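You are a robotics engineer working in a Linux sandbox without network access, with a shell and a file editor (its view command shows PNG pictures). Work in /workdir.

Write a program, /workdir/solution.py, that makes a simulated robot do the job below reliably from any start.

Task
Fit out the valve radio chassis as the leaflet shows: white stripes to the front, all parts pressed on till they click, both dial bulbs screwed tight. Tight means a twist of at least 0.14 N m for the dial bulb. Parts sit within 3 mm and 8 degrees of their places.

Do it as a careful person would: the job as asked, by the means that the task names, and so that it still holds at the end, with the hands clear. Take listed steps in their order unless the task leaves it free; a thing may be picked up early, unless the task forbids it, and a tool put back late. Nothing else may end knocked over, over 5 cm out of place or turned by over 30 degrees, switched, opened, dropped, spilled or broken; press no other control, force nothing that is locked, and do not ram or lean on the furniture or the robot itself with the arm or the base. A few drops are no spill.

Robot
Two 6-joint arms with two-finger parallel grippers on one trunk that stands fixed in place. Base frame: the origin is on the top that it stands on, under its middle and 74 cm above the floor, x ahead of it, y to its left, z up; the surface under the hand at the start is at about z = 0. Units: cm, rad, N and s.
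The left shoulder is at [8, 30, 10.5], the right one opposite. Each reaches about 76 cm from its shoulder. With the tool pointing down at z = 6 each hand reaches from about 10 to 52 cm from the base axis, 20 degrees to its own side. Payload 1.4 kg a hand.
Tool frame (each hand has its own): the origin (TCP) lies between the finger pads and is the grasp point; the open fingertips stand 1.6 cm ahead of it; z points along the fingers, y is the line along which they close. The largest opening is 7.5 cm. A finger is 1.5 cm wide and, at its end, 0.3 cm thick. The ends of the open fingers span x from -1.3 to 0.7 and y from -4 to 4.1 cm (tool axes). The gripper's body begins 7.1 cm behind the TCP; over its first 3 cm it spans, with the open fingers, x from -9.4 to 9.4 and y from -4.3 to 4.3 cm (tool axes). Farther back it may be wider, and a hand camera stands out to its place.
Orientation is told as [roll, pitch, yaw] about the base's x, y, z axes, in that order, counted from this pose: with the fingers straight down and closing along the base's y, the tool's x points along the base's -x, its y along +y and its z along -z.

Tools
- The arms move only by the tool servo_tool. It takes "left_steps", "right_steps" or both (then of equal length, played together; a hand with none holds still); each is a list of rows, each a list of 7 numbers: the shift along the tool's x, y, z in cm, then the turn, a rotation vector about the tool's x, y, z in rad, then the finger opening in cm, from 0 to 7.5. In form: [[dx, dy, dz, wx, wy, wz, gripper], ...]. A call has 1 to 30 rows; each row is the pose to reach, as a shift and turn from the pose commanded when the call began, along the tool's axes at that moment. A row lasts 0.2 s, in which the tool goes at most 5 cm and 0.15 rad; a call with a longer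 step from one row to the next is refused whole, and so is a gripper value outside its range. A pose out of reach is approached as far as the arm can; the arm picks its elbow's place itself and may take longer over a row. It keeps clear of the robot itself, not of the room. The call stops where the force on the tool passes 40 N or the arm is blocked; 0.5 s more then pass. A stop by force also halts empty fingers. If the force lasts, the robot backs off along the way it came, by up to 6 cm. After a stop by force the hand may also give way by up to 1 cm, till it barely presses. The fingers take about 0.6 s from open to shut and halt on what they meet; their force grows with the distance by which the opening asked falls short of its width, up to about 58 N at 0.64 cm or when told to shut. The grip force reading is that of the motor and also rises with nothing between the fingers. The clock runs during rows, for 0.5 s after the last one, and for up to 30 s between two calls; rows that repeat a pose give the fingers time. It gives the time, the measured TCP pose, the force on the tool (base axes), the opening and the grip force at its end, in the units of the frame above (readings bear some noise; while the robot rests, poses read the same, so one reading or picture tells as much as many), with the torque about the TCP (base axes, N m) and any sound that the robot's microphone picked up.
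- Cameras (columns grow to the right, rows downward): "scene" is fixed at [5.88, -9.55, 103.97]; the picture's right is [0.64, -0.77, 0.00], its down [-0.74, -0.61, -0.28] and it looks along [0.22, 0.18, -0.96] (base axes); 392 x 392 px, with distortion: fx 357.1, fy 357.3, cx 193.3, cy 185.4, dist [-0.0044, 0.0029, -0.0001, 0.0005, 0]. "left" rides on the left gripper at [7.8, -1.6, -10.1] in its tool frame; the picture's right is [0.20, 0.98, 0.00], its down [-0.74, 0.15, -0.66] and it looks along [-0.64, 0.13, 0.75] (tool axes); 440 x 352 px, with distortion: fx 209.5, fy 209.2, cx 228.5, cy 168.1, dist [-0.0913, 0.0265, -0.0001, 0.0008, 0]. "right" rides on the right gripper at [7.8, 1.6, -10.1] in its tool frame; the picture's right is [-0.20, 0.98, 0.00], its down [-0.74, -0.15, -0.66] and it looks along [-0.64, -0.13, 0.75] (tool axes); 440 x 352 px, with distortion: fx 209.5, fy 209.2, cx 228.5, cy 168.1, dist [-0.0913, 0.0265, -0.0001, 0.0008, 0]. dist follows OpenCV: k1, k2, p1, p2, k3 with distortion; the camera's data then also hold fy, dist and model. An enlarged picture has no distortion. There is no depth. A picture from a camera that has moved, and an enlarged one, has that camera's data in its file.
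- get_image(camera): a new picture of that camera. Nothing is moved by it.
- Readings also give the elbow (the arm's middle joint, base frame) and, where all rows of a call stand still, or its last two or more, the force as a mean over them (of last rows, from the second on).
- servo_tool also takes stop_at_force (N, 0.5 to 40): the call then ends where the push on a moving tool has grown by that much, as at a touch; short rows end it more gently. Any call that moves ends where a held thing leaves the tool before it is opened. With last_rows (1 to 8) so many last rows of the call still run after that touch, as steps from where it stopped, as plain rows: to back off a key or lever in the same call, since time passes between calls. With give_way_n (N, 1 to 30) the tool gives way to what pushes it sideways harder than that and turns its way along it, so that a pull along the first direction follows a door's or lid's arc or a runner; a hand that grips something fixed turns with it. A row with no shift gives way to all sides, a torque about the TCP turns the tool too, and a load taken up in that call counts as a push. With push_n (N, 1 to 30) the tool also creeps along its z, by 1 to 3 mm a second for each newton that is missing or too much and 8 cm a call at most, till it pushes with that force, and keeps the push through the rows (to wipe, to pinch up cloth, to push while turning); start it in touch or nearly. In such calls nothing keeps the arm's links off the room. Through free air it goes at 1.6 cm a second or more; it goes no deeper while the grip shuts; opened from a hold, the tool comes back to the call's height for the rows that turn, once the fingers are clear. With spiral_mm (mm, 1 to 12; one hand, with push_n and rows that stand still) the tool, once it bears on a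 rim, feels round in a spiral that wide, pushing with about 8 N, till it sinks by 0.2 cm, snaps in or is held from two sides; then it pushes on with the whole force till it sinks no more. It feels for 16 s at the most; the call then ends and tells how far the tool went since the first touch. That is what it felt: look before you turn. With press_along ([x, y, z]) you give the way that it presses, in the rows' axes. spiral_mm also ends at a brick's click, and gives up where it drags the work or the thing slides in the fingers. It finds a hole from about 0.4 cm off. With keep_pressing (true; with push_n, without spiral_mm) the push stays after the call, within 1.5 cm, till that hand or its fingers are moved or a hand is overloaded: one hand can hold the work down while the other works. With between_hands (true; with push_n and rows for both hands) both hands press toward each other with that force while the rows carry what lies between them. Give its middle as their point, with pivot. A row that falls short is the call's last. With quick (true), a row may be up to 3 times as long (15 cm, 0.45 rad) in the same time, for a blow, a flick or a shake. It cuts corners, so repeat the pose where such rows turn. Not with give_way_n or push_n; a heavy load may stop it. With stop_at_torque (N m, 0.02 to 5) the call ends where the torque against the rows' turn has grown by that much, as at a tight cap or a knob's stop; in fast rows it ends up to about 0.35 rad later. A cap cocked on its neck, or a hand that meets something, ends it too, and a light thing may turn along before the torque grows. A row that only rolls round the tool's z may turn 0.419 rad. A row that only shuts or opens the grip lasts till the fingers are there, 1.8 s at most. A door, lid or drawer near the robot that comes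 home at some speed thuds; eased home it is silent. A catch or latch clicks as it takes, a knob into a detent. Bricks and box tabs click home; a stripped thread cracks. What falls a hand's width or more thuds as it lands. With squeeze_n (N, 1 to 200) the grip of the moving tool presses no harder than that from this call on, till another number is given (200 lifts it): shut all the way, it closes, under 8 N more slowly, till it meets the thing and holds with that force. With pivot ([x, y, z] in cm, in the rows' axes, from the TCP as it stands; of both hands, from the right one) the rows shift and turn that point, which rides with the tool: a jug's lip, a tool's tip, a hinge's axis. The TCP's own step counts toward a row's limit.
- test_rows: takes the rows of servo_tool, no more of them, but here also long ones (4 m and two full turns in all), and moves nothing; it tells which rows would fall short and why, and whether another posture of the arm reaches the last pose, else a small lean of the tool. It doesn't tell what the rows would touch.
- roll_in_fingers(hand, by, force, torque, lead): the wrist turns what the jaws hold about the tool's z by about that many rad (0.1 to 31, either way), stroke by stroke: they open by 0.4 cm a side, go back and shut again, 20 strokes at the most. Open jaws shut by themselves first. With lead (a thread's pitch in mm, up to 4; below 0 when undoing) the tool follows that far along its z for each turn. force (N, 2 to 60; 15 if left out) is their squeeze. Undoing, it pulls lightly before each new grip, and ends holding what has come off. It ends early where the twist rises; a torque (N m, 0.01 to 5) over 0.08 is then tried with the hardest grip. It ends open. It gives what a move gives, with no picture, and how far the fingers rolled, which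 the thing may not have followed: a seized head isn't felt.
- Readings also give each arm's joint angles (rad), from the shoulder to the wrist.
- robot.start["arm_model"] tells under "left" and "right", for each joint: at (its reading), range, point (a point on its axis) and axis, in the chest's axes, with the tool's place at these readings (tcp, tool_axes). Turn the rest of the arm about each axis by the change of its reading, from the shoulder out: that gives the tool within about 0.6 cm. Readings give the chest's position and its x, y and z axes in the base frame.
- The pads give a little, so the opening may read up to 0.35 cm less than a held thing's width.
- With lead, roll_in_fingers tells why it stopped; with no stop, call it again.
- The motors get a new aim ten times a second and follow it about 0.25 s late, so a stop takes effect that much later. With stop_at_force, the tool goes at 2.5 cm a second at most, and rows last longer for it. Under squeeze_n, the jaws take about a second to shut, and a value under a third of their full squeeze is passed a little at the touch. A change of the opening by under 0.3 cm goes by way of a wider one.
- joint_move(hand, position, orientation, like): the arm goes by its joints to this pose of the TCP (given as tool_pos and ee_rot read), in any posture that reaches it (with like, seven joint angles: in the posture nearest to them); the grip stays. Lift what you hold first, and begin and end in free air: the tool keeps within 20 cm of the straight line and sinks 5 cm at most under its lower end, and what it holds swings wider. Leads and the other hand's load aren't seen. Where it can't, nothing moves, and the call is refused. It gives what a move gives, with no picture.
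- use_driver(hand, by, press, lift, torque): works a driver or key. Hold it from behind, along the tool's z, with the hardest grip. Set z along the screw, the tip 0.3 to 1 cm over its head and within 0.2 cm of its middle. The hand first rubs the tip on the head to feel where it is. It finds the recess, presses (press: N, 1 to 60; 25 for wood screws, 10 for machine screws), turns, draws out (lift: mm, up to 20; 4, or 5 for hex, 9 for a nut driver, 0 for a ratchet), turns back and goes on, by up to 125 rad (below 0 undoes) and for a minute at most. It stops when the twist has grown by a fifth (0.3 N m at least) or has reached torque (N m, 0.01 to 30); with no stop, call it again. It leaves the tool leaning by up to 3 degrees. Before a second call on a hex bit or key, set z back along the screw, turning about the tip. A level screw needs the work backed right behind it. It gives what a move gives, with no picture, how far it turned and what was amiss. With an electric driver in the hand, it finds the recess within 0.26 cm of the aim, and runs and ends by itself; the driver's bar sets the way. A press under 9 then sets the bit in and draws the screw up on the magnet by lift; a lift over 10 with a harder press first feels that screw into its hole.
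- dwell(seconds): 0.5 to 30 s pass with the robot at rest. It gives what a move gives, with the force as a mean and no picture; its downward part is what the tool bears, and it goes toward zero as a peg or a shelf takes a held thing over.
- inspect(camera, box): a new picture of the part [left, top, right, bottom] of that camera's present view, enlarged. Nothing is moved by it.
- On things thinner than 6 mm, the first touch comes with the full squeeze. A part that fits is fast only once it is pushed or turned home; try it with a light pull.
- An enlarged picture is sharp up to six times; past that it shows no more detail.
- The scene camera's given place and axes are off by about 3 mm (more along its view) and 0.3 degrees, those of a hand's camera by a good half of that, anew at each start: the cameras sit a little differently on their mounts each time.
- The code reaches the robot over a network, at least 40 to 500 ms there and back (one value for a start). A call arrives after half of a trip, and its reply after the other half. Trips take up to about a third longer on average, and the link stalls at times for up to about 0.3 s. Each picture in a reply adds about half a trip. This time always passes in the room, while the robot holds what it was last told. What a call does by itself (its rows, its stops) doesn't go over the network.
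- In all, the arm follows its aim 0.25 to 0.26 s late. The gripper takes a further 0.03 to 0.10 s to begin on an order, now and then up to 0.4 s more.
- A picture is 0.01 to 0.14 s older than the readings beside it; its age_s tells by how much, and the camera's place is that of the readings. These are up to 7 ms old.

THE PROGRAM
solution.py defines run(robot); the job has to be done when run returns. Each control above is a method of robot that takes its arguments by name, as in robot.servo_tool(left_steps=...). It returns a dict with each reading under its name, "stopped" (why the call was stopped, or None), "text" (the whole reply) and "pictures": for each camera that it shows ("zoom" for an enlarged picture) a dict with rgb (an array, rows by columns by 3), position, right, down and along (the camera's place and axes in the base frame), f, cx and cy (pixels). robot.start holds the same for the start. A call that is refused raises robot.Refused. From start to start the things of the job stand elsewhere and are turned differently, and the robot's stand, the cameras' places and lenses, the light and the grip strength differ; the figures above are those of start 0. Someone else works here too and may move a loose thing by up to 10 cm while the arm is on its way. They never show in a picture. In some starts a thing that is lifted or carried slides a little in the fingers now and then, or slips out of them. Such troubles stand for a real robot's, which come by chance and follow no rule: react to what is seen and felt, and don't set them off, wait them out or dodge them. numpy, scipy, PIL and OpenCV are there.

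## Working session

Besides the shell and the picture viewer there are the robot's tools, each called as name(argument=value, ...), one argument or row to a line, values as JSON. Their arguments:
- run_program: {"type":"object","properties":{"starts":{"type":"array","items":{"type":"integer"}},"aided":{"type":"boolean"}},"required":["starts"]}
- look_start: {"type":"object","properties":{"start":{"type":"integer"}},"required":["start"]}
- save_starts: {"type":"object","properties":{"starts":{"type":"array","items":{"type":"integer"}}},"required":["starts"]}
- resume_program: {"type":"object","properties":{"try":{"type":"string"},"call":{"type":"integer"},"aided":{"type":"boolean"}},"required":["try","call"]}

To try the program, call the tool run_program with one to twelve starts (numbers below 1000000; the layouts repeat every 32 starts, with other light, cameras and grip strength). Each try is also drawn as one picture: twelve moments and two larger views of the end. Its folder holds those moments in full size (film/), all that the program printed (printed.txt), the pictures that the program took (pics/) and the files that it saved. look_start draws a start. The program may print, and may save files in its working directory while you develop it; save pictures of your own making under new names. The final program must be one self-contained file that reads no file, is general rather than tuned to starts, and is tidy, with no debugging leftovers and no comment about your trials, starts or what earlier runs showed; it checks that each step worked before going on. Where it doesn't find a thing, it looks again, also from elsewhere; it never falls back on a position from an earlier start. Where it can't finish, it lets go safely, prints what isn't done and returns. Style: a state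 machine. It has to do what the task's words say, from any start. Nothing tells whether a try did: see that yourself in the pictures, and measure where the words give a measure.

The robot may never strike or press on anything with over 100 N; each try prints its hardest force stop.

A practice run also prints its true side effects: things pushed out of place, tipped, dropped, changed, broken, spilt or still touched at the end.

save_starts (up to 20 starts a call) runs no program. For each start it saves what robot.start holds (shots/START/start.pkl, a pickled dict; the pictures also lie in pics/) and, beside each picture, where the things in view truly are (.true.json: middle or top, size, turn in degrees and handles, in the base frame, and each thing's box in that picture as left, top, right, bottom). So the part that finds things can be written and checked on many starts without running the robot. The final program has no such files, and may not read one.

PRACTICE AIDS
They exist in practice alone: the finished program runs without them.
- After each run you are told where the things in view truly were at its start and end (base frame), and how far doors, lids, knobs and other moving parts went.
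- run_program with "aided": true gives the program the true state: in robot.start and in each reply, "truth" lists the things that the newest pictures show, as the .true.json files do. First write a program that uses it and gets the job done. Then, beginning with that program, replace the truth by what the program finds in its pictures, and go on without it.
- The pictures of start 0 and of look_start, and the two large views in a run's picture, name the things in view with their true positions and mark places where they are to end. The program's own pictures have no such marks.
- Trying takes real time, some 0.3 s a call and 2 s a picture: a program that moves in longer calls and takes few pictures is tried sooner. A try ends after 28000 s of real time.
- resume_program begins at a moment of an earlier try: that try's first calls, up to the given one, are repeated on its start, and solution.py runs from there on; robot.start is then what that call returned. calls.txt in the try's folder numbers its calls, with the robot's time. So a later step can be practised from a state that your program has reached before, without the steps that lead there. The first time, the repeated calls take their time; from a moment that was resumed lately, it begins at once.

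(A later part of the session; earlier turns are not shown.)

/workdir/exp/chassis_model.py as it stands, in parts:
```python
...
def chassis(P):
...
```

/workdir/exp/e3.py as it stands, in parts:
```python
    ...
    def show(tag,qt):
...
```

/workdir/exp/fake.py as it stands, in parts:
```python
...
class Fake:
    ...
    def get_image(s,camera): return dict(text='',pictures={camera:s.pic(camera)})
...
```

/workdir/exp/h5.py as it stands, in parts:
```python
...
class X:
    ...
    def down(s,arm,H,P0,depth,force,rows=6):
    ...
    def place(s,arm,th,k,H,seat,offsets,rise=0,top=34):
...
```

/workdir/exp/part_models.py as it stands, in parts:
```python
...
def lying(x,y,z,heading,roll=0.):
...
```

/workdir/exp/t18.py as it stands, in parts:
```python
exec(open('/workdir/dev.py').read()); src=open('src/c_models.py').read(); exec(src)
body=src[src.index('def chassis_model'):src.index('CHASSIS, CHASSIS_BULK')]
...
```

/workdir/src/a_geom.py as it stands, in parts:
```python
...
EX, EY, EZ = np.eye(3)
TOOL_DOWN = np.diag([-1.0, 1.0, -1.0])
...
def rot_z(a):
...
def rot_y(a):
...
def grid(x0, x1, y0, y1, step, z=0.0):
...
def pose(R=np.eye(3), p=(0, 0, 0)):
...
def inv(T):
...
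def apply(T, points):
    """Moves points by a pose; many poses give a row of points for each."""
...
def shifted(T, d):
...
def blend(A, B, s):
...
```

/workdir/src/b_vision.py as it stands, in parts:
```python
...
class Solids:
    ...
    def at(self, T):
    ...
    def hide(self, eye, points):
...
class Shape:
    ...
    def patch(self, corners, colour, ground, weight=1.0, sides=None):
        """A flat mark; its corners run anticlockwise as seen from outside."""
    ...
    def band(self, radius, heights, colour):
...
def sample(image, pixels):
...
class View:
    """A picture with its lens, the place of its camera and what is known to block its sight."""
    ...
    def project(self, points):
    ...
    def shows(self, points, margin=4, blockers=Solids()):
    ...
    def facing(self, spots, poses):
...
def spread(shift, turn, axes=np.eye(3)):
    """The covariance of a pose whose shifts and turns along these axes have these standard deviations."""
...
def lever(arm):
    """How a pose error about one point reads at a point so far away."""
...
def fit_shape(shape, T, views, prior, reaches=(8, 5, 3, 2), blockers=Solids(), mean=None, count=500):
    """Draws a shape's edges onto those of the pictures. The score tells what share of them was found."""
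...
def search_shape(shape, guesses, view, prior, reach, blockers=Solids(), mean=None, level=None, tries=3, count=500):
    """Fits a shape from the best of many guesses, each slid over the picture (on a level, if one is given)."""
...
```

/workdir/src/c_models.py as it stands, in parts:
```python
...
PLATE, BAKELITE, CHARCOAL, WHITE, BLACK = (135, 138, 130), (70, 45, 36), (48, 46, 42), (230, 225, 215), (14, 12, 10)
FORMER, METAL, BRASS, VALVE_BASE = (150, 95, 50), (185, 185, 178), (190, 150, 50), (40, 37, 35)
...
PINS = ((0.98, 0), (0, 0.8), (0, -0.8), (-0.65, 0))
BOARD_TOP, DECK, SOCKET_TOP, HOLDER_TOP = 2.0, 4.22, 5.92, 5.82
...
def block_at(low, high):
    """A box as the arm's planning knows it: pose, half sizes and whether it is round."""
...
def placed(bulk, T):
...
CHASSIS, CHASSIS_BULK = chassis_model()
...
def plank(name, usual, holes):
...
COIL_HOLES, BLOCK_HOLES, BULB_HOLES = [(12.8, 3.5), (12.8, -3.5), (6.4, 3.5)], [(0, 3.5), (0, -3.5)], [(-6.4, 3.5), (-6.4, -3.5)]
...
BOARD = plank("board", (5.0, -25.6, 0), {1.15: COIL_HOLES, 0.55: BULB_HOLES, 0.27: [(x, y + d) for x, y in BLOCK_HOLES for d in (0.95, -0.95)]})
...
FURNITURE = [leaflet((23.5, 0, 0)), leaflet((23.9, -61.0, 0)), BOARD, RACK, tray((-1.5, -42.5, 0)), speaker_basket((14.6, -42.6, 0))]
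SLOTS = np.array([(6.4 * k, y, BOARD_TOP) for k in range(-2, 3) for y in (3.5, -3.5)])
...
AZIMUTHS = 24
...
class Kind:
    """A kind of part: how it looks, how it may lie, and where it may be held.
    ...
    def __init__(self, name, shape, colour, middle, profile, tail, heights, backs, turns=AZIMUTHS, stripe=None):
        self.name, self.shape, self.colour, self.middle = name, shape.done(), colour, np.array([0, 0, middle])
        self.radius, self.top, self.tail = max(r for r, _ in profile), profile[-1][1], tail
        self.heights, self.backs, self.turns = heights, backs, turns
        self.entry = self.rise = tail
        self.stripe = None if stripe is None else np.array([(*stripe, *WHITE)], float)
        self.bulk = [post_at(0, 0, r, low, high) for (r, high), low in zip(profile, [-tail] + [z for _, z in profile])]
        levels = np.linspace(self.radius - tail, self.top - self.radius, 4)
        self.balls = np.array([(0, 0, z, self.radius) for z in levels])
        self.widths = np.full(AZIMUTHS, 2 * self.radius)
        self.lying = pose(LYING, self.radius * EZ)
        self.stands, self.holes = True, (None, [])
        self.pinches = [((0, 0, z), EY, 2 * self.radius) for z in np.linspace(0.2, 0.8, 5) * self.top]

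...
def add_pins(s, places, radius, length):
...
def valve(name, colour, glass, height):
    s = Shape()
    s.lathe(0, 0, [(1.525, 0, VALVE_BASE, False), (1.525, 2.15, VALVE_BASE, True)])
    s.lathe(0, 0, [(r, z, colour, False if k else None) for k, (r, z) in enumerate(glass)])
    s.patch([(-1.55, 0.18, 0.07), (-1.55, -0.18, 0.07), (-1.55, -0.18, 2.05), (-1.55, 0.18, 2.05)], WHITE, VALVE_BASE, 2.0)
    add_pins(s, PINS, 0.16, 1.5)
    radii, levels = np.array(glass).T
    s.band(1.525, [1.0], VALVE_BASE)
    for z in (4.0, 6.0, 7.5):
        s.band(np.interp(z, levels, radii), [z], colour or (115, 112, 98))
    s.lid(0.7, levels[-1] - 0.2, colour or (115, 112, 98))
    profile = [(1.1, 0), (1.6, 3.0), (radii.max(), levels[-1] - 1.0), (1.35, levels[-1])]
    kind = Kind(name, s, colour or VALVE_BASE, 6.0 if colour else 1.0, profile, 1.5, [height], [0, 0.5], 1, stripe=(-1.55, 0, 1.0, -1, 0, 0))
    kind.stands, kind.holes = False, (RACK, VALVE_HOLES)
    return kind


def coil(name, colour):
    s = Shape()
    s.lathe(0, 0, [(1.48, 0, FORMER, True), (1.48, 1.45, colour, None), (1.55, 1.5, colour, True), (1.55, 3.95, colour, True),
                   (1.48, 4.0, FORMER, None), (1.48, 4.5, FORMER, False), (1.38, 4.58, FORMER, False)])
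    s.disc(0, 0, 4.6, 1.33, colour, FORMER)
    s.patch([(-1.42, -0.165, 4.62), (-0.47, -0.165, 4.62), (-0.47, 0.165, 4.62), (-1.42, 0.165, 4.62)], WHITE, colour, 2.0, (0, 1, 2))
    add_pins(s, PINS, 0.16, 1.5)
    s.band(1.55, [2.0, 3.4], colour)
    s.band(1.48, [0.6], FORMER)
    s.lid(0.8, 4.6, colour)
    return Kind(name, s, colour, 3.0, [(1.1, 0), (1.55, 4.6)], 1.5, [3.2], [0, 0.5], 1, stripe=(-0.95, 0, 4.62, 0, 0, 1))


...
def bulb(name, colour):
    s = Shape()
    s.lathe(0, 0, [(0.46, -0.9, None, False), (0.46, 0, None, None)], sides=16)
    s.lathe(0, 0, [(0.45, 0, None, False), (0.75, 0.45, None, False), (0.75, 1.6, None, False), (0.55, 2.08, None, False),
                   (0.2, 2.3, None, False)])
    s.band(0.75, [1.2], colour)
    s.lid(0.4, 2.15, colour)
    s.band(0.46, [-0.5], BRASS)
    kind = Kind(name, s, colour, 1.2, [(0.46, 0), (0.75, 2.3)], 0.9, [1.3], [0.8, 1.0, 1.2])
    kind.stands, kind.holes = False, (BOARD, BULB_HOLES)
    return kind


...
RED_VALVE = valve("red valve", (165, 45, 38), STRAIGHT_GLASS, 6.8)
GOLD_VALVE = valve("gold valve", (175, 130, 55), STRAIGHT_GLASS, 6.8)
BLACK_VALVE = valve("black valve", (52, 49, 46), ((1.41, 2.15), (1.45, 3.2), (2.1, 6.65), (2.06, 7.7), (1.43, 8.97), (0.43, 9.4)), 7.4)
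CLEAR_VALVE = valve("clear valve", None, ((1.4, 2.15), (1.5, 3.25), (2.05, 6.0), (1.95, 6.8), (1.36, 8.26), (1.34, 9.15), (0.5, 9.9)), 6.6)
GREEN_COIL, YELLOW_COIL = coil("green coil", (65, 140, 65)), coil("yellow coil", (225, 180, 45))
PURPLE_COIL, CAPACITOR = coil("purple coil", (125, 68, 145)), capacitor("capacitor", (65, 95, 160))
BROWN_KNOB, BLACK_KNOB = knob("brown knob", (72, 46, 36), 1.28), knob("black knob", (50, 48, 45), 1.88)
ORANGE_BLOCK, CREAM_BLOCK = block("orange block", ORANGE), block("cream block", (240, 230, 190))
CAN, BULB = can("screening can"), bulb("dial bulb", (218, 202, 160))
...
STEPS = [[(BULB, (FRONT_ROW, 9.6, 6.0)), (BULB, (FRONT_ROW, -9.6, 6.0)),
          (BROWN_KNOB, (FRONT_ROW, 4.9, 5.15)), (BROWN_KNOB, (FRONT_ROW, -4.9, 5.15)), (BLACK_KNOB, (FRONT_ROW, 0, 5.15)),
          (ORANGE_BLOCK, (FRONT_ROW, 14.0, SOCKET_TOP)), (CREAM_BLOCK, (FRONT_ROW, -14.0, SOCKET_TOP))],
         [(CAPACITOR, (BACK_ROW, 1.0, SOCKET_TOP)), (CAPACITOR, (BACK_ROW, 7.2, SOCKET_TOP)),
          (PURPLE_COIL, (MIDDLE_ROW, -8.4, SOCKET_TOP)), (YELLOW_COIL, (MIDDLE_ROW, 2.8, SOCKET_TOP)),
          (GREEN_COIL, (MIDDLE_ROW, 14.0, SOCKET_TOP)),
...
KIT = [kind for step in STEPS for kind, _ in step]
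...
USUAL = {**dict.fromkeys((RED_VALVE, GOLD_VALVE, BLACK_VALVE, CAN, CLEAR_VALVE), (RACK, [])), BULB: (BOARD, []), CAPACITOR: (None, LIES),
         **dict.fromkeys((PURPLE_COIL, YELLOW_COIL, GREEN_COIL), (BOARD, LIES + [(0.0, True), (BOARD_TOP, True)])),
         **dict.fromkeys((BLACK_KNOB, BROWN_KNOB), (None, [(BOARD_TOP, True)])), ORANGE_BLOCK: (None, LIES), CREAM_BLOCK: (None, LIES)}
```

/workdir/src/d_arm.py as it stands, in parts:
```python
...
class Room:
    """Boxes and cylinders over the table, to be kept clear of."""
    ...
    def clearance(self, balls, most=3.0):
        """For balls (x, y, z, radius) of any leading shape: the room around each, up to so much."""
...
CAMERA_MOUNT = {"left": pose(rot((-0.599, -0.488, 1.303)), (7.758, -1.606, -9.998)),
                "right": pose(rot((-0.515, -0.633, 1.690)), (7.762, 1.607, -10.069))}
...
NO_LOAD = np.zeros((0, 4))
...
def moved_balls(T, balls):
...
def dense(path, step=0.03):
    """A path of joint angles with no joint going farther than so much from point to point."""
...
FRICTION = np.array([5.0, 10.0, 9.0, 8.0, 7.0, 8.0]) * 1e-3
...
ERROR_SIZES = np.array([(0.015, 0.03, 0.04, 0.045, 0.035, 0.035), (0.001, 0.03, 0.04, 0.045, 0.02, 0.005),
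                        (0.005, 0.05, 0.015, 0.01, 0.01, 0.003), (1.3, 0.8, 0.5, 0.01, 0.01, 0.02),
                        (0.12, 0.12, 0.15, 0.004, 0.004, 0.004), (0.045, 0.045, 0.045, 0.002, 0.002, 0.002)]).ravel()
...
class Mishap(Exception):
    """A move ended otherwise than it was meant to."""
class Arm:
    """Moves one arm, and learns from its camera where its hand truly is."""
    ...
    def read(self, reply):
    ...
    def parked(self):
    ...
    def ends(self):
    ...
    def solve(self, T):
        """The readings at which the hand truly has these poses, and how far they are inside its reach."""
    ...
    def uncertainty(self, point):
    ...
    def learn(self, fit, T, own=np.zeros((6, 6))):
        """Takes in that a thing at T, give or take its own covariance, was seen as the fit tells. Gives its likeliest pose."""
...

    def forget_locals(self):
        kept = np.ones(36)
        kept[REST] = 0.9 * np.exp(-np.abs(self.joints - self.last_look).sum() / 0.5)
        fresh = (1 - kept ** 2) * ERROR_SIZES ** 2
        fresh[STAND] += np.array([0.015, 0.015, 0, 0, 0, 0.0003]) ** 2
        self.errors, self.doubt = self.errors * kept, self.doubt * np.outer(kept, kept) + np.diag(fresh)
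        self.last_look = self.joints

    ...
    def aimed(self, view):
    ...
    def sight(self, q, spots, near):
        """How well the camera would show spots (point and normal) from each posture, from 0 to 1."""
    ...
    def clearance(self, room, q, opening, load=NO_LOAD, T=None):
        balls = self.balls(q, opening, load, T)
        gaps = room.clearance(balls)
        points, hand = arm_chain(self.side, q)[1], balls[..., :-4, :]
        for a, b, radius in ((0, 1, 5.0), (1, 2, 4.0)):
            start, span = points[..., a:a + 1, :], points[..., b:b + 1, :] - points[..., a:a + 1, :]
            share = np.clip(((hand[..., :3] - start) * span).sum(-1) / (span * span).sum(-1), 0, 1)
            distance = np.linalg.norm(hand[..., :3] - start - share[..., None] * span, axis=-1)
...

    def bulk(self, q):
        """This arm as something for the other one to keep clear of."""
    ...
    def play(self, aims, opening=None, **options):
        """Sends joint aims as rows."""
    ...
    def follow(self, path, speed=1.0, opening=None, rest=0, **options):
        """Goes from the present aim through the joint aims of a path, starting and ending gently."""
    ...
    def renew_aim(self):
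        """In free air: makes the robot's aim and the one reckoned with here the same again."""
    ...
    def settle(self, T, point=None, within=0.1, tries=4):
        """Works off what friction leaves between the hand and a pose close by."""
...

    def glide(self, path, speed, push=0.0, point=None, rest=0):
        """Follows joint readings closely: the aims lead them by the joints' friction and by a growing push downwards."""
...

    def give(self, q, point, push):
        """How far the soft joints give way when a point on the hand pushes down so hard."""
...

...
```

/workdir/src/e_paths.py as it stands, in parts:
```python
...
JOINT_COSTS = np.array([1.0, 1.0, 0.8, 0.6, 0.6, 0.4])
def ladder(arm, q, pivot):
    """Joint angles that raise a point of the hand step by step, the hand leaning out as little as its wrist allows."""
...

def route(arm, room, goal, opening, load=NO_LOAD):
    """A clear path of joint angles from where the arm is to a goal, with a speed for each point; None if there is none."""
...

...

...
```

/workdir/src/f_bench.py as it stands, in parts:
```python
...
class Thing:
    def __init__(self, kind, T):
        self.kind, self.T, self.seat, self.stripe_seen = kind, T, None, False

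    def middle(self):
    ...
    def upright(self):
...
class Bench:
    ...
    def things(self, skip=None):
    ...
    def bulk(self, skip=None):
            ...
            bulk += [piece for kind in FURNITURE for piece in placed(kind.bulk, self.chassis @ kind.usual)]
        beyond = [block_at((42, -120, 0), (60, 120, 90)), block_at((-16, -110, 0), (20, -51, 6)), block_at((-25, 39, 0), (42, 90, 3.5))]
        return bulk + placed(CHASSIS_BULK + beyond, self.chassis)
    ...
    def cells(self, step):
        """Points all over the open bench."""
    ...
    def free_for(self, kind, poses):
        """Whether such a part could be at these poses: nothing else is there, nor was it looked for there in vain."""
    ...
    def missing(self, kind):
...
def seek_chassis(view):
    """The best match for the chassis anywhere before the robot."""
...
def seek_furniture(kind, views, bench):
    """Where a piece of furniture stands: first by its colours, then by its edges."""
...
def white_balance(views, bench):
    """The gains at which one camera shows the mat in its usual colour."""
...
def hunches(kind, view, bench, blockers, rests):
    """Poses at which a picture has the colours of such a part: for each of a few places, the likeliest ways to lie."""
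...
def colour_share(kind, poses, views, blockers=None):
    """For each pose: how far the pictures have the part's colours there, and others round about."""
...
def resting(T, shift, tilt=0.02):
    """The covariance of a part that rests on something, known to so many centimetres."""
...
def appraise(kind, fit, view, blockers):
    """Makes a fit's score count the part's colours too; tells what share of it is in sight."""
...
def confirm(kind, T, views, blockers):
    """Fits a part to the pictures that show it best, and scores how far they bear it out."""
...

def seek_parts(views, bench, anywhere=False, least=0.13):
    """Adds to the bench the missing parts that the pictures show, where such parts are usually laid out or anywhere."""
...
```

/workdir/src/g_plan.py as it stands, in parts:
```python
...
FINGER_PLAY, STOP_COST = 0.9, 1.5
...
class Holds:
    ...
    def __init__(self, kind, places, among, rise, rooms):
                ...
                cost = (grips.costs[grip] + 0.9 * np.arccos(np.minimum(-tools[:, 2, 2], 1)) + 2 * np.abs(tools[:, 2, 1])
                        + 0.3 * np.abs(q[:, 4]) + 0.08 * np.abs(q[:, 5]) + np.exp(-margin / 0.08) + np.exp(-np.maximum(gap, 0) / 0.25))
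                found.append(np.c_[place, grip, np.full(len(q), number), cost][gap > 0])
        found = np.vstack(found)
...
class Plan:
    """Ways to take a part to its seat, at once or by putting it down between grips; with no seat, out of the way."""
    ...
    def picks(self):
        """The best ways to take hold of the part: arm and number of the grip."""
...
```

```bash
cd /workdir && python - <<'E'
s=open('src/g_plan.py').read()
s=s.replace("np.exp(-np.maximum(gap, 0) / 0.25))","np.exp(-np.maximum(gap, -1) / 0.25))").replace("cost][gap > 0])","cost][gap > -0.25])")
open('src/g_plan.py','w').write(s)
s=open('src/d_arm.py').read()
s=s.replace("((0, 1, 5.0), (1, 2, 4.0))","((0, 1, 4.6), (1, 2, 3.7))")
s=s.replace('''    def forget_locals(self):''','''    def distrust(self, share):
        """Gives up a share of what was learnt."""
        self.doubt = self.doubt + share * (np.diag(ERROR_SIZES ** 2) - self.doubt)

    def forget_locals(self):''')
open('src/d_arm.py','w').write(s)

s=open('src/e_paths.py').read()
s=s.replace('''def route(arm''','''def way_out(arm, room, q, opening):
    """The rungs that raise the hand from around a thing till it is clear, open or shut; and the least room on the way."""
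    rungs = ladder(arm, q, np.zeros(3))
    narrow, shut, wide = (arm.clearance(room, rungs, width).min(-1) for width in (opening, 0.0, 7.5))
    clear = np.minimum(np.minimum(shut, wide), 1.2)
    count = max(np.argmax(clear) + 1, 3)
    return rungs[:count], min(narrow[1:count].min(initial=9), clear.max() - 0.6)


def route(arm''')
open('src/e_paths.py','w').write(s)

s=open('src/c_models.py').read()
s=s.replace("self.stripe = None if stripe is None else np.array([(*stripe, *WHITE)], float)","self.stripe = None if stripe is None else np.array(stripe, float)")
s=s.replace('''    kind = Kind(name, s, colour or VALVE_BASE, 6.0 if colour else 1.0, profile, 1.5, [height], [0, 0.5], 1, stripe=(-1.55, 0, 1.0, -1, 0, 0))
''','''    stripe = [(-1.55, 0, z, -1, 0, 0) for z in (0.45, 1.05, 1.65)]
    kind = Kind(name, s, colour or VALVE_BASE, 6.0 if colour else 1.0, profile, 1.5, [height], [0, 0.5], 1, stripe)
''')
s=s.replace("1, stripe=(-0.95, 0, 4.62, 0, 0, 1))","1, [(x, 0, 4.62, 0, 0, 1) for x in (-0.8, -1.0, -1.2)])")
s=s.replace('''    add_pins(s, PINS, 0.16, 1.5)
    s.band(1.55, [2.0, 3.4], colour)''','''    s.patch([(-1.5, 0.165, 0.07), (-1.5, -0.165, 0.07), (-1.5, -0.165, 1.4), (-1.5, 0.165, 1.4)], WHITE, FORMER, 1.0, (1, 3))
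    add_pins(s, PINS, 0.16, 1.5)
    s.band(1.55, [2.0, 3.4], colour)''')
s=s.replace('''    kind.stands, kind.holes = False, (BOARD, BULB_HOLES)
''','''    kind.stands, kind.holes, kind.entry = False, (BOARD, BULB_HOLES), 0.72
''')
open('src/c_models.py','w').write(s)

s=open('src/f_bench.py').read()
s=s.replace("block_at((-25, 39, 0), (42, 90, 3.5))","block_at((-25, 42, 0), (42, 90, 3.0))")
s=s.replace("self.kind, self.T, self.seat, self.stripe_seen = kind, T, None, False","self.kind, self.T, self.fitted, self.stripe_seen = kind, T, False, False")
a=s.index("def seek_parts")
s=s[:a]+'''def candidates(kind, views, bench, anywhere):
    """Fits of a kind of part to the pictures, where such parts are usually laid out or anywhere."""
    blockers, (plank, rests) = bench.solids(), USUAL[kind]
    if anywhere:
        rests = [(level, upright) for level in (0.0, BOARD_TOP, DECK, SOCKET_TOP) for upright in (True, False)[kind.holes[0] is BOARD:]]
    guesses = [T for thing in bench.furniture if thing.kind in (plank, kind.holes[0]) for T in thing.T @ pose(p=SLOTS)]
    guesses = np.array(guesses + [T for view in views for T in hunches(kind, view, bench, blockers, rests)]).reshape(-1, 4, 4)
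    if not len(guesses):
        return []
    shares, middles = colour_share(kind, guesses, views, blockers), apply(guesses, kind.middle)[:, 0]
    shares[~bench.free_for(kind, guesses)] = -1
    found, wanted = [], bench.missing(kind)
    while shares.max() > 0.05 and len(found) < wanted + 4 and sum(fit.score > 0.3 for fit in found) < wanted:
        near = np.flatnonzero(np.linalg.norm(middles - middles[np.argmax(shares)], axis=1) < 3.0)
        tried = []
        for T in guesses[near[np.argsort(-shares[near])]]:
            if len(tried) < 4 and all(abs(T[2, 3] - U[2, 3]) > 0.3 or T[:3, 2] @ U[:3, 2] < 0.8 for U in tried):
                tried.append(T)
        found.append(max((confirm(kind, T, views, blockers) for T in tried), key=lambda fit: fit.score))
        shares[near] = -1
    return found


def seek_parts(views, bench, anywhere=False, least=0.13):
    """Adds to the bench the missing parts that the pictures show; kinds that look alike compete for a place."""
    for group in ALIKE:
        found = [(kind, fit) for kind in filter(bench.missing, group) for fit in candidates(kind, views, bench, anywhere)]
        for kind, fit in sorted(found, key=lambda pair: -pair[1].score):
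            if fit.score > least and bench.missing(kind) and bench.free_for(kind, fit.T[None])[0]:
                bench.parts.append(Thing(kind, fit.T))


def levelled(kind, T):
    """The same pose of a lying part, turned about its axis as its symmetry allows till its x points down."""
    if T[2, 2] > 0.8:
        return T
    turn = np.arctan2(-T[2, 1], -T[2, 0])
    return T @ pose(rot_z(np.pi * np.rint(turn / np.pi) if kind.turns == 2 else turn))


def locate(part, view, blockers, doubt):
    """Finds a part in a close picture: as it is thought to lie or, failing that, in any other way about there."""
    kind, T, fits = part.kind, part.T, []
    reach = min(1.6 * view.focal[0] / np.linalg.norm(part.middle() - view.camera[:3, 3]), 90)
    spot = part.middle() * (1, 1, 0) + max(part.ends()[:, 2].min() - (0 if part.upright() else kind.lying[2, 3]), 0) * EZ
    turned = [T] if part.upright() else list(shifted(pose(rot_z(np.arange(24) * np.pi / 12)) @ shifted(T, -part.middle()), part.middle()))
    for guesses, tilt in ((turned, 0.02), (turned + list(shifted(kind.rests(not part.upright()), spot)), 0.2)):
        fits.append(search_shape(kind.shape, guesses, view, doubt + resting(T, 0.8, tilt), reach, blockers, tries=4, count=300))
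        appraise(kind, fits[-1], view, blockers)
        if fits[-1].score > 0.35:
            break
    return max(fits, key=lambda fit: fit.score)


def stripe_turn(part, view, blockers):
    """By how much the stripe of a standing part is turned from where it is thought to be; None if it doesn't show."""
    turns = np.arange(120) * np.pi / 60
    poses, spots = part.T @ pose(rot_z(turns)), part.kind.stripe
    points = apply(poses, spots[:, :3])
    seen = view.shows(points.reshape(-1, 3), 4, blockers).reshape(len(turns), -1) & (view.facing(spots, poses) > 0.2)
    white = (sample(view.rgb, view.project(points)[0]) * view.gain).min(-1)
    steps = white - np.maximum(np.roll(white, 7, 0), np.roll(white, -7, 0))
    votes = np.where(seen.sum(1) >= 2, np.where(seen, steps, np.inf).min(1), 0)
    votes = sum(np.roll(votes, k) for k in (-1, 0, 1)) / 3
    return turns[np.argmax(votes)] if votes.max() > 30 else None
'''
open('src/f_bench.py','w').write(s)
s=open('src/c_models.py').read()
s+='''ALIKE = [(RED_VALVE, GOLD_VALVE), (BLACK_VALVE, CAN, CLEAR_VALVE), (BULB,), (CAPACITOR, PURPLE_COIL, YELLOW_COIL, GREEN_COIL),
         (BLACK_KNOB, BROWN_KNOB), (ORANGE_BLOCK, CREAM_BLOCK)]
'''
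open('src/c_models.py','w').write(s)
E
grep -n "^def sample" -A8 src/b_vision.py
cat > src/h_job.py <<'E'


# ---------------------------------------------------------------- the job
class State(Enum):
    (FIND_CHASSIS, CALIBRATE, SURVEY, SEARCH, CHOOSE, INSPECT, PLAN, APPROACH, GRIP, CARRY, SET_DOWN, INSERT, PRESS, RELEASE,
     SCREW, CHECK, RECOVER, FINISH, DONE) = range(19)


MOST_TRIES, MOST_MISHAPS = 12, 60
BULB_GRIP, BULB_SQUEEZE, BULB_TIGHT = 8.25, 42, 0.23


class Task:
    """One place on the chassis that has to be filled."""

    def __init__(self, kind, place):
        self.kind, self.place, self.tries, self.done = kind, place, 0, False


def upward(points):
    return np.c_[points, np.tile(EZ, (len(points), 1))]


class Fitter:
    """The state machine. Each state is the method of its name, and returns the state that comes next."""

    def __init__(self, robot):
        self.robot, self.bench = robot, Bench()
        self.arms = [Arm(robot, side) for side in ("left", "right")]
        self.tasks = [Task(kind, place) for step in STEPS for kind, place in step]
        self.arm, self.views, self.mishaps, self.lost_at = self.arms[0], [], 0, None
        self.task = self.part = self.course = self.grip_number = self.origin = None
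        self.hold = self.first_hold = self.held_width = None
        self.goal = self.plank = None
        self.seated = self.in_the_way = False

    def run(self):
        state = State.FIND_CHASSIS
        while state is not State.DONE:
            try:
                state = getattr(self, state.name.lower())()
            except (Mishap, self.robot.Refused) as mishap:
                print(f"{state.name.lower()}: {mishap}")
                self.mishaps += 1
                state = State.DONE if state is State.FINISH else State.RECOVER if self.mishaps < MOST_MISHAPS else State.FINISH
        for task in self.tasks:
            if not task.done:
                print(f"Not done: the {task.kind.name} at {task.place[:2]} on the chassis.")

    # getting about
    def other(self, arm):
        return self.arms[arm is self.arms[0]]

    def room(self, arm, skip=None):
        other = self.other(arm)
        return Room(self.bench.bulk(skip) + other.bulk(other.parking))

    def travel(self, arm, goal, room, load=NO_LOAD):
        """Moves an arm along a clear way; tells whether there was one."""
        way = route(arm, room, goal, arm.width, load)
        if way is not None:
            self.arm = arm
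            arm.follow(*way)
            if not arm.aim_known:
                arm.renew_aim()
        return way is not None

    def park(self, arm):
        other = self.other(arm)
        return arm.parked() or self.travel(arm, arm.parking, Room(self.bench.bulk() + other.bulk(other.joints)))

    def go(self, arm, goal):
        return self.park(self.other(arm)) and self.travel(arm, goal, self.room(arm))

    def look_out(self, arms, spots, needs, near, skip=None):
        """Takes a camera to where it best shows the spots that need looking at. Tells how well it shows each."""
        offers, solids = [], self.bench.solids(skip)
        for arm in arms:
            ease = arm.novelty * (1 if self.other(arm).parked() else 0.6)
            ease = ease / (1 + 0.1 * np.linalg.norm((arm.lookouts - arm.joints) * JOINT_COSTS, axis=1))
            worth = np.concatenate([arm.sight(q, spots, near) @ needs for q in np.array_split(arm.lookouts, 1 + len(spots) // 80)])
            best = np.argsort(-worth * ease)[:300]
            best = best[arm.clearance(self.room(arm), arm.lookouts[best], 7.5).min(1) > 1.6][:10 + 1500 // len(spots)]
            eyes = (arm.hand(arm.lookouts[best]) @ CAMERA_MOUNT[arm.side])[:, :3, 3]
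            for k, eye, seen in zip(best, eyes, arm.sight(arm.lookouts[best], spots, near)):
                seen[seen > 0] *= ~solids.hide(eye, spots[seen > 0, :3] + 0.2 * spots[seen > 0, 3:6])
                offers.append((seen @ needs * ease[k], arm, arm.lookouts[k], seen))
        for _, arm, q, seen in sorted(offers, key=lambda offer: -offer[0])[:6]:
            arm.novelty *= 1 - 0.8 * np.exp(-(((arm.lookouts - q) * JOINT_COSTS) ** 2).sum(1) / 0.5)
            if self.go(arm, q):
                return seen
        raise Mishap("no way to a place to look from")

    def come_down(self, q, opening):
        """Lowers the open hand around a thing, and stops if it lands on something."""
        arm = self.arm
        rungs = way_out(arm, self.room(arm), q, opening)[0][::-1]
        arm.follow(rungs[:1], 0.4, opening, rest=1)
        arm.settle(arm.hand(rungs[0]), within=0.15, tries=2)
        for pair in zip(rungs, rungs[1:]):
            arm.glide(np.linspace(*pair, 4), 0.2)
            if arm.hand()[2, 3] > arm.hand(pair[1])[2, 3] + 0.9:
                raise Mishap("the hand met something on its way down")
        arm.settle(arm.hand(q), tries=3)

    def let_go(self, opening):
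        """Opens the hand a little, raises it clear and opens it wide."""
        arm = self.arm
        arm.follow([arm.joints], 0.2)
        arm.grip(opening)
        self.hold = None
        rungs = way_out(arm, self.room(arm), arm.joints, opening)[0]
        arm.glide(dense(rungs, 0.01), 0.22)
        arm.grip(7.5)
        if not arm.aim_known:
            arm.renew_aim()

    # seeing
    def take_in(self, shape, fit, T, view, blockers, own=np.zeros((6, 6))):
        """Shares out between a thing's pose and the hand's what a picture shows them to be off. Gives the thing's pose."""
        arm = self.arm
        if fit.surprise > 3:
            arm.distrust(min(0.01 * fit.surprise ** 2, 0.5))
        fit = fit_shape(shape, fit.T, [view], arm.uncertainty(T[:3, 3]) + own, (3, 2), blockers, T)
        T = arm.learn(fit, T, own)
        arm.aimed(view)
        return T

    def blockers(self, skip=None, chassis=True):
        if self.hold is not None:
            self.part.T = self.arm.hand() @ self.hold
        return self.bench.solids(skip, chassis)

    def sight_chassis(self, view, reach=40):
        """Learns from the chassis in a picture where the hand truly is; tells whether it was seen."""
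        T, blockers = self.bench.chassis, self.blockers(chassis=False)
        fit = search_shape(CHASSIS, [T], view, 3 * self.arm.uncertainty(T[:3, 3]), reach, blockers, T)
        fit.surprise *= np.sqrt(3)
        seen = fit.score > 0.3 and fit.count > 100 and fit.surprise < 4 + 30 * fit.score - 9
        if seen:
            self.take_in(CHASSIS, fit, T, view, blockers)
        return seen

    def follow_chassis(self):
        """Looks whether the chassis has been moved, and with it what is fitted; tells whether it was seen."""
        view, old = self.arm.look(), self.bench.chassis
        if self.sight_chassis(view, 50):
            return True
        guesses = [old @ pose(rot_z(turn), place) for place in grid(-10, 10, -10, 10, 5) for turn in (-0.2, -0.07, 0.07, 0.2)]
        own, blockers = spread((9, 9, 0.01), (0.001, 0.001, 0.3)), self.part.kind.shape.solids.at(self.part.T)
        fit = search_shape(CHASSIS, guesses, view, own + self.arm.uncertainty(old[:3, 3]), 35, blockers, level=DECK, tries=8)
        if fit.score > 0.3 and fit.count > 150:
            self.bench.chassis = self.take_in(CHASSIS, fit, old, view, blockers, own)
            for part in self.bench.parts:
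                part.T = self.bench.chassis @ inv(old) @ part.T if part.fitted else part.T
        return self.bench.chassis is not old

    def sight_thing(self, thing, view, own, reach):
        """Finds a part or a plank near where it is thought to be; tells whether it was seen."""
        shape, blockers = thing.kind.shape, self.blockers(thing)
        prior = 2 * self.arm.uncertainty(thing.T[:3, 3]) + own
        pixels = min(reach * view.focal[0] / np.linalg.norm(thing.T[:3, 3] - view.camera[:3, 3]), 90)
        fit = search_shape(shape, [thing.T], view, prior, pixels, blockers, thing.T, count=300)
        seen = fit.score > 0.22 and fit.count > 40 and fit.surprise < 7
        if seen:
            thing.T = self.take_in(shape, fit, thing.T, view, blockers, own)
        return seen

    def refresh(self, view, point):
        """Corrects the places of the loose things about a point."""
        for thing in self.bench.things(self.part):
            if not thing.fitted and Room(placed(thing.kind.bulk, shifted(thing.T, 30 * EZ))).clearance(np.r_[point + 30 * EZ, 0], 12) < 11:
                prior = spread((0.6, 0.6, 0.02), (0.002, 0.002, 0.01 if thing in self.bench.furniture or thing.upright() else 0.1))
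                fit = fit_shape(thing.kind.shape, thing.T, [view], prior, (9, 6, 4, 3, 2), self.blockers(thing), count=200)
                if fit.score > 0.25 and fit.count > 40:
                    thing.T = fit.T

    def sight_load(self, view):
        """Sees how the part sits in the fingers, which may not be as it did."""
        kind, hand, blockers = self.part.kind, self.arm.hand(), self.blockers(self.part)
        T = hand @ self.first_hold
        about = lever(T[:3, 3] - hand[:3, 3])
        firm = about @ spread((0.15, 0.15, 0.15), (0.015, 0.03, 0.015), hand[:3, :3]) @ about.T + spread(0, (0, 0, 0.04), T[:3, :3])
        fit = fit_shape(kind.shape, hand @ self.hold, [view], firm, (10, 6, 4, 3, 2), blockers, T, 300)
        if fit.score < 0.3 or fit.surprise > 3.5:
            guesses = [hand @ pose(rot_y(turn)) @ self.hold for turn in (0, -0.15, 0.15, -0.3, 0.3, -0.5, 0.5)]
            slid = search_shape(kind.shape, guesses, view, 25 * firm, 60, blockers, T, tries=4, count=300)
            if slid.score > max(fit.score + 0.05, 0.2):
                fit, self.first_hold = slid, inv(hand) @ slid.T
        if fit.score > 0.15:
            self.hold = inv(hand) @ fit.T

    def sight_goal(self):
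        """Looks at the held part and at where it is to go."""
        arm, kind = self.arm, self.part.kind
        points = np.vstack([apply(arm.hand() @ self.hold, [(0, 0, -kind.tail), (0, 0, min(kind.top, 4))]), self.target()[:3, 3]])
        view = arm.look(points, 3.8 if self.seated else 6.5)
        if self.plank:
            seen = self.sight_thing(self.plank, view, spread((0.4, 0.4, 0.02), (0.002, 0.002, 0.015)), 1.5)
        else:
            seen = not self.seated or self.sight_chassis(view)
        self.sight_load(view)
        return seen

    def forget_part(self, near):
        """The part is not where it was thought to be."""
        self.bench.parts.remove(self.part)
        self.part, self.hold, self.lost_at = None, None, near
        return State.SEARCH

    # moving what is held
    def seat(self):
        return self.bench.chassis @ pose(p=self.task.place)

    def base(self):
        return self.plank.T if self.plank else self.bench.chassis if self.seated else np.eye(4)

    def target(self, height=0.0):
        return shifted(self.base() @ self.goal, height * EZ)

    def height(self):
        """How far the held part is above its goal."""
        return (self.arm.hand() @ self.hold)[2, 3] - self.target()[2, 3]

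    def lower(self, height, speed=0.1, push=0.0):
        arm = self.arm
        path = arm.solve(blend(arm.hand(), self.target(height) @ inv(self.hold), np.linspace(0, 1, 7)))[0]
        arm.glide(path, speed, push, self.target()[:3, 3], rest=1)

    def align(self, height):
        self.lower(height)
        self.arm.settle(self.target(height) @ inv(self.hold), self.target(height - self.part.kind.tail)[:3, 3], 0.05)

    def stir(self, height, radius):
        """Feels for the holes in a circle while pressing lightly."""
        phase = np.linspace(0, 4 * np.pi, 29)
        swell = np.minimum(np.minimum(phase, phase[::-1]) / 2, 1)
        turns = 0.4 * radius * swell * np.sin(1.5 * phase) * (self.part.kind.turns < AZIMUTHS)
        shifts = radius * swell[:, None] * rot_z(phase)[:, :, 0]
        path = self.arm.solve(self.target(height) @ pose(rot_z(turns), shifts) @ inv(self.hold))[0]
        self.arm.trace(path, 1.5, self.target()[:3, 3])

    # the states
    def find_chassis(self):
        for arm in self.arms:
            self.park(arm)
        fit = seek_chassis(View(self.robot.get_image(camera="scene")["pictures"]["scene"]))
        spots = upward(grid(15, 40, -30, 55, 4, DECK))
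        needs = np.ones(len(spots))
        for _ in range(8):
            if fit.score > 0.38 and fit.count > 150:
                self.bench.chassis = fit.T
                return State.CALIBRATE
            needs *= 1 - 0.8 * self.look_out(self.arms, spots, needs, 35)
            fit = seek_chassis(self.arm.look())
        return State.FINISH

    def calibrate(self):
        spots, self.views = upward(apply(self.bench.chassis, grid(-8, 8, -14, 14, 4, SOCKET_TOP))), []
        for arm in self.arms:
            nears = [30, 20, 15]
            for _ in range(6):
                if nears:
                    self.look_out([arm], spots, np.ones(len(spots)), nears[0])
                    view = arm.look()
                    if self.sight_chassis(view, 70 if len(nears) == 3 else 50):
                        self.views.append((arm, view))
                        nears.pop(0)
            if len(nears) == 3:
                raise Mishap(f"the {arm.side} hand doesn't see the chassis")
        return State.SURVEY

    def survey(self):
        bench = self.bench
        spots = upward(bench.cells(3))
        needs = np.ones(len(spots))
        for _ in range(13):
            needs *= 1 - 0.85 * self.look_out(self.arms, spots, needs, 32)
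            self.views.append((self.arm, self.arm.look()))
            self.sight_chassis(self.views[-1][1])
            self.views[-1][1].maps = None
        for arm in self.arms:
            arm.gain[:] = white_balance([view for owner, view in self.views if owner is arm], bench)
        views, self.views = [view for _, view in self.views], []
        for kind in FURNITURE:
            bench.furniture.append(Thing(kind, seek_furniture(kind, views, bench)))
        seek_parts(views, bench)
        bench.surveyed = True
        return State.SEARCH

    def search(self):
        bench = self.bench
        spots = upward(bench.cells(3))
        needs = np.ones(len(spots))
        if self.lost_at is not None:
            needs = 0.01 + np.exp(-(np.linalg.norm(spots[:, :2] - self.lost_at[:2], axis=1) / 11) ** 2)
        for _ in range(12):
            if not any(map(bench.missing, KIT)):
                break
            needs *= 1 - 0.8 * self.look_out(self.arms, spots, needs, 24)
            view = self.arm.look()
            self.sight_chassis(view)
            seek_parts([view], bench, anywhere=True, least=0.2)
        else:
            bench.mistakes = []
        self.lost_at = None
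        return State.CHOOSE

    def choose(self):
        uncovered = [task.place[:2] for task in self.tasks if not task.done and task.kind is not CAN]
        for task in self.tasks:
            if not task.done and task.tries < MOST_TRIES and not (task.kind is CAN and task.place[:2] in uncovered):
                break
        else:
            return State.FINISH
        if task is not self.task:
            for arm in self.arms:
                arm.novelty[:] = 1
        self.task, self.in_the_way = task, False
        task.tries += 1
        loose = [part for part in self.bench.parts if part.kind is task.kind and not part.fitted]
        if not loose:
            task.tries += 3
            return State.SEARCH
        self.part = min(loose, key=lambda part: np.linalg.norm(part.middle() - self.seat()[:3, 3]))
        return State.INSPECT

    def inspect(self):
        part, kind = self.part, self.part.kind
        spots = upward(part.ends() + kind.radius * EZ)
        if kind.stripe is not None and part.upright():
            turned = part.T @ pose(rot_z(np.arange(12) * np.pi / 6))
            spots = np.c_[apply(turned, kind.stripe[1, :3])[:, 0], turned[:, :3, :3] @ kind.stripe[1, 3:]]
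        needs, misses, part.stripe_seen = np.ones(len(spots)), 0, False
        for look in range(6):
            needs *= 1 - 0.9 * np.minimum(2 * self.look_out(self.arms, spots, needs, 20, part), 1)
            arm, blockers = self.arm, self.blockers(part)
            wide = arm.look()
            self.sight_chassis(wide)
            view = arm.look(part.ends(), kind.radius + 2.5)
            fit = locate(part, view, blockers, arm.uncertainty(part.T[:3, 3]))
            if fit.score < 0.2:
                misses += 1
                if misses == 2:
                    self.bench.mistakes.append((kind, part.middle()))
                    return self.forget_part(part.middle())
                continue
            part.T = levelled(kind, fit.T)
            turn = stripe_turn(part, view, blockers) if kind.stripe is not None and part.upright() else None
            if turn is not None:
                part.T, part.stripe_seen = part.T @ pose(rot_z(turn)), True
            self.sight_thing(part, view, resting(part.T, 1.0), 0.3)
            self.refresh(arm.aimed(wide), part.middle())
            if kind.stripe is None or part.stripe_seen or not part.upright():
                break
        return State.PLAN

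    def plan(self):
        bench, part, seat = self.bench, self.part, None if self.in_the_way else self.seat()
        self.course = Plan(part, seat, bench, {arm: self.room(arm, part) for arm in self.arms})
        if self.course.costs.min(initial=np.inf) < 12 or self.in_the_way:
            return State.APPROACH
        near = [other for other in bench.parts if other is not part and not other.fitted and other.kind.holes[0] is not BOARD or False]
        return State.APPROACH

    def approach(self):
        part, grips = self.part, self.course.grips
        for arm, number in self.course.picks():
            rungs, room = way_out(arm, self.room(arm), arm.solve(part.T @ grips.tools[number])[0], grips.openings[number])
            if room > -0.15 and self.go(arm, rungs[-1]):
                break
        else:
            self.task.tries += 2
            raise Mishap(f"no way to take hold of the {part.kind.name}")
        self.grip_number, before = number, part.T
        view = arm.look(part.ends(), part.kind.radius + 2.0)
        if not self.sight_thing(part, view, resting(part.T, 0.2), 2.0) or arm.solve(part.T @ grips.tools[number])[1] < -0.01:
            return State.CHOOSE
        return State.GRIP

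    def grip(self):
        arm, part, grips, number = self.arm, self.part, self.course.grips, self.grip_number
        self.come_down(arm.solve(part.T @ grips.tools[number])[0], grips.openings[number])
        hold = inv(arm.hand()) @ part.T
        arm.grip(0.0)
        if abs(arm.width + 0.12 - grips.widths[number]) > (0.45 if number < len(grips.exact) else 1.5):
            raise Mishap(f"the fingers don't have the {part.kind.name} as they should")
        self.hold = self.first_hold = shifted(hold, -apply(hold, grips.pinches[number])[1] * EY)
        self.origin, self.held_width = part.T, arm.width
        arm.glide(arm.solve(shifted(arm.hand(), np.outer(np.linspace(0, part.kind.tail + 0.9, 6), EZ)))[0], 0.15)
        return State.CARRY

    def carry(self):
        arm, kind = self.arm, self.part.kind
        room, load = self.room(arm, self.part), moved_balls(self.hold, kind.balls)
        goals = self.course.goals(arm, self.grip_number) if self.task.tries < MOST_TRIES else []
        for T, self.seated, self.plank in goals + [(self.origin, False, None)]:
            self.goal = inv(self.base()) @ T
            heights = (kind.rise if self.seated else kind.tail) + np.array([1.2, 0.8, 0.4])
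            q, margins = arm.solve(shifted(T, np.outer(np.r_[heights, 0], EZ)) @ inv(self.hold))
            if margins[2:].min() > -0.005 and self.travel(arm, q[np.argmax(margins > min(0.01, margins[2] - 1e-6))], room, load):
                return State.INSERT if self.seated or self.plank else State.SET_DOWN
        raise Mishap(f"no way to carry the {kind.name}")

    def set_down(self):
        self.sight_goal()
        self.align(0.5)
        for depth in (0.3, 0.7, 1.1, 1.5, 1.9):
            self.lower(-depth, 0.06)
            if self.height() > 0.3 - depth:
                break
        return State.RELEASE

    def insert(self):
        arm, kind = self.arm, self.part.kind
        rise, entry = (kind.rise, kind.entry) if self.seated else (kind.tail, kind.tail)
        if not self.sight_goal():
            if self.seated and self.follow_chassis() and self.sight_goal():
                pass
            else:
                raise Mishap(f"the place for the {kind.name} doesn't show")
        arm.snapped = False
        if rise > entry + 1:
            self.align(rise + 0.3)
            self.sight_goal()
            self.align(rise + 0.3)
        for radius in (0.18, 0.35, 0.5):
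            self.align(entry + 0.25)
            self.sight_goal()
            self.align(entry + 0.25)
            self.lower(entry - 0.65, 0.04, 1.5)
            caught = entry - (0.16 if kind is BULB else 0.3)
            if self.height() > caught or kind is BULB:
                self.stir(entry - 0.65, radius)
            if self.height() < caught or arm.snapped:
                return State.PRESS if self.seated and kind is not BULB else State.RELEASE if self.seated else State.SET_DOWN
        raise Mishap(f"the {kind.name} doesn't go in")

    def press(self):
        arm = self.arm
        for push in (3, 8, 13, 17, 21, 25):
            if not arm.snapped:
                q = arm.solve(self.target(max(self.height() - 0.4, -0.2)) @ inv(self.hold))[0]
                arm.follow([q + arm.give(q, self.target()[:3, 3], push)], 0.2, rest=2)
        return State.RELEASE

    def release(self):
        part = self.part
        part.T = self.target(max(self.height(), 0) if self.seated and not self.arm.snapped else 0)
        self.let_go(self.held_width + FINGER_PLAY)
        if not self.seated:
            return State.CHOOSE
        return State.SCREW if part.kind is BULB else State.CHECK

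    def screw(self):
        seat, turns, offers = self.seat(), np.arange(-2 * np.pi, 2 * np.pi, 0.1), []
        tools = pose(rot_z(-turns) @ TOOL_DOWN, seat[:3, 3] * (1, 1, 0) + BULB_GRIP * EZ)
        for arm in self.arms:
            q, margin = arm.solve(tools)
            free = (margin > 0.04) & (arm.clearance(self.room(arm, self.part), q, 2.6).min(-1) > 0.3)
            for run in np.split(np.arange(len(turns)), np.flatnonzero(np.diff(free)) + 1):
                if free[run[0]] and len(run) > 5:
                    offers.append((min(len(run), 30) + 5 * (arm is self.arm), arm, tools[run[max(len(run) - 30, 0) // 2:][:30]]))
        if not offers:
            raise Mishap("no room to turn the dial bulb")
        _, arm, tools = max(offers, key=lambda offer: offer[0])
        if not self.go(arm, way_out(arm, self.room(arm), arm.solve(tools[0])[0], 2.6)[0][-1]):
            raise Mishap("no way to the dial bulb")
        view = arm.look(self.part.ends(), 4.0)
        if not self.sight_chassis(view) or not self.sits(view, 0.7):
            return State.CHOOSE
        self.come_down(arm.solve(tools[0])[0], 2.6)
        for _ in range(int(260 / len(tools)) + 3):
            arm.grip(0.0, BULB_SQUEEZE)
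            if not 1.1 < arm.width < 1.52:
                raise Mishap("the fingers don't have the dial bulb as they should")
            tight = 0
            for piece in np.array_split(np.arange(1, len(tools)), len(tools) // 8 + 1):
                arm.glide(arm.solve(tools[piece[0] - 1:piece[-1] + 1])[0], 0.9, 2.0, seat[:3, 3], rest=2)
                tight = tight + 1 if arm.twist > BULB_TIGHT else 0
                if tight == 2:
                    arm.snapped, self.part.T = True, shifted(seat, -0.2 * EZ)
                    self.let_go(2.6)
                    return State.CHECK
            arm.grip(2.6)
            arm.glide(arm.solve(tools[::-1])[0], 1.0)
            arm.settle(tools[0], within=0.08)
        raise Mishap("the dial bulb doesn't get tight")

    def sits(self, view, within):
        """Whether a picture shows the part on its seat, no higher than so much."""
        part, seat = self.part, self.seat()
        fit = fit_shape(part.kind.shape, part.T, [view], spread((0.05, 0.05, 0.3), 0.03), (8, 5, 3, 2), self.blockers(part), count=300)
        return fit.score > 0.15 and fit.T[2, 3] - seat[2, 3] < within

    def check(self):
        view = self.arm.look(self.part.ends(), 4.0)
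        self.sight_chassis(view)
        if self.sits(view, 0.3) and self.arm.snapped:
            self.task.done = self.part.fitted = True
        return State.CHOOSE

    def recover(self):
        arm = self.arm
        if not self.bench.surveyed:
            self.bench.furniture = []
            return State.FIND_CHASSIS
        arm.play([arm.aim] * 2)
        if self.hold is not None and abs(arm.width - self.held_width) < 0.8:
            self.task.tries += 2
            arm.follow(ladder(arm, arm.joints, np.zeros(3))[:3], 0.2)
            return State.CARRY
        dropped = self.hold is not None
        self.let_go(max(arm.width + 0.6, min(self.held_width or 0, 4)))
        return self.forget_part(arm.hand()[:3, 3]) if dropped else State.CHOOSE

    def finish(self):
        for arm in sorted(self.arms, key=lambda arm: arm is not self.arm):
            self.park(arm)
        return State.DONE


def run(robot):
    Fitter(robot).run()
E
python - <<'E'
s=open('/workdir/src/d_arm.py').read()
a=s.index("    def glide"); b=s.index("    def give")
s=s[:a]+'''    def leading(self, path, pushes, point):
        """Aims that lead a path of readings by the joints' friction and by pushes downwards."""
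        lead, aims = np.clip(self.aim - self.joints, -1.5 * FRICTION, 1.5 * FRICTION), []
        for before, q, push in zip(path, path[1:], pushes):
            lead = lead + (FRICTION * np.sign(q - before) - lead) * np.clip(np.abs(q - before) / 0.002 - 0.3, 0, 0.6)
            aims.append(q + lead + self.give(q, point, push))
        return aims

    def glide(self, path, speed, push=0.0, point=None, rest=0):
        """Follows a path of readings closely, with a push downwards that grows along it."""
        self.follow(self.leading(path, push * np.linspace(0, 1, len(path))[1:] ** 2, point), speed, rest=rest)

    def trace(self, path, push, point):
        """Follows a path of readings closely, a row to each point, pushing downwards all the way."""
        self.play(self.leading(path, np.full(len(path), push), point))

'''+s[b:]
open('/workdir/src/d_arm.py','w').write(s)
E
```

```text
189:def sample(image, pixels):
190-    pixels = np.asarray(pixels, np.float32)
191-    return cv2.remap(image, pixels[..., 0], pixels[..., 1], cv2.INTER_LINEAR, borderMode=cv2.BORDER_REPLICATE)
192-
193-
194-class View:
195-    """A picture with its lens, the place of its camera and what is known to block its sight."""
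196-
197-    def __init__(self, picture, camera=None, blockers=Solids()):
```

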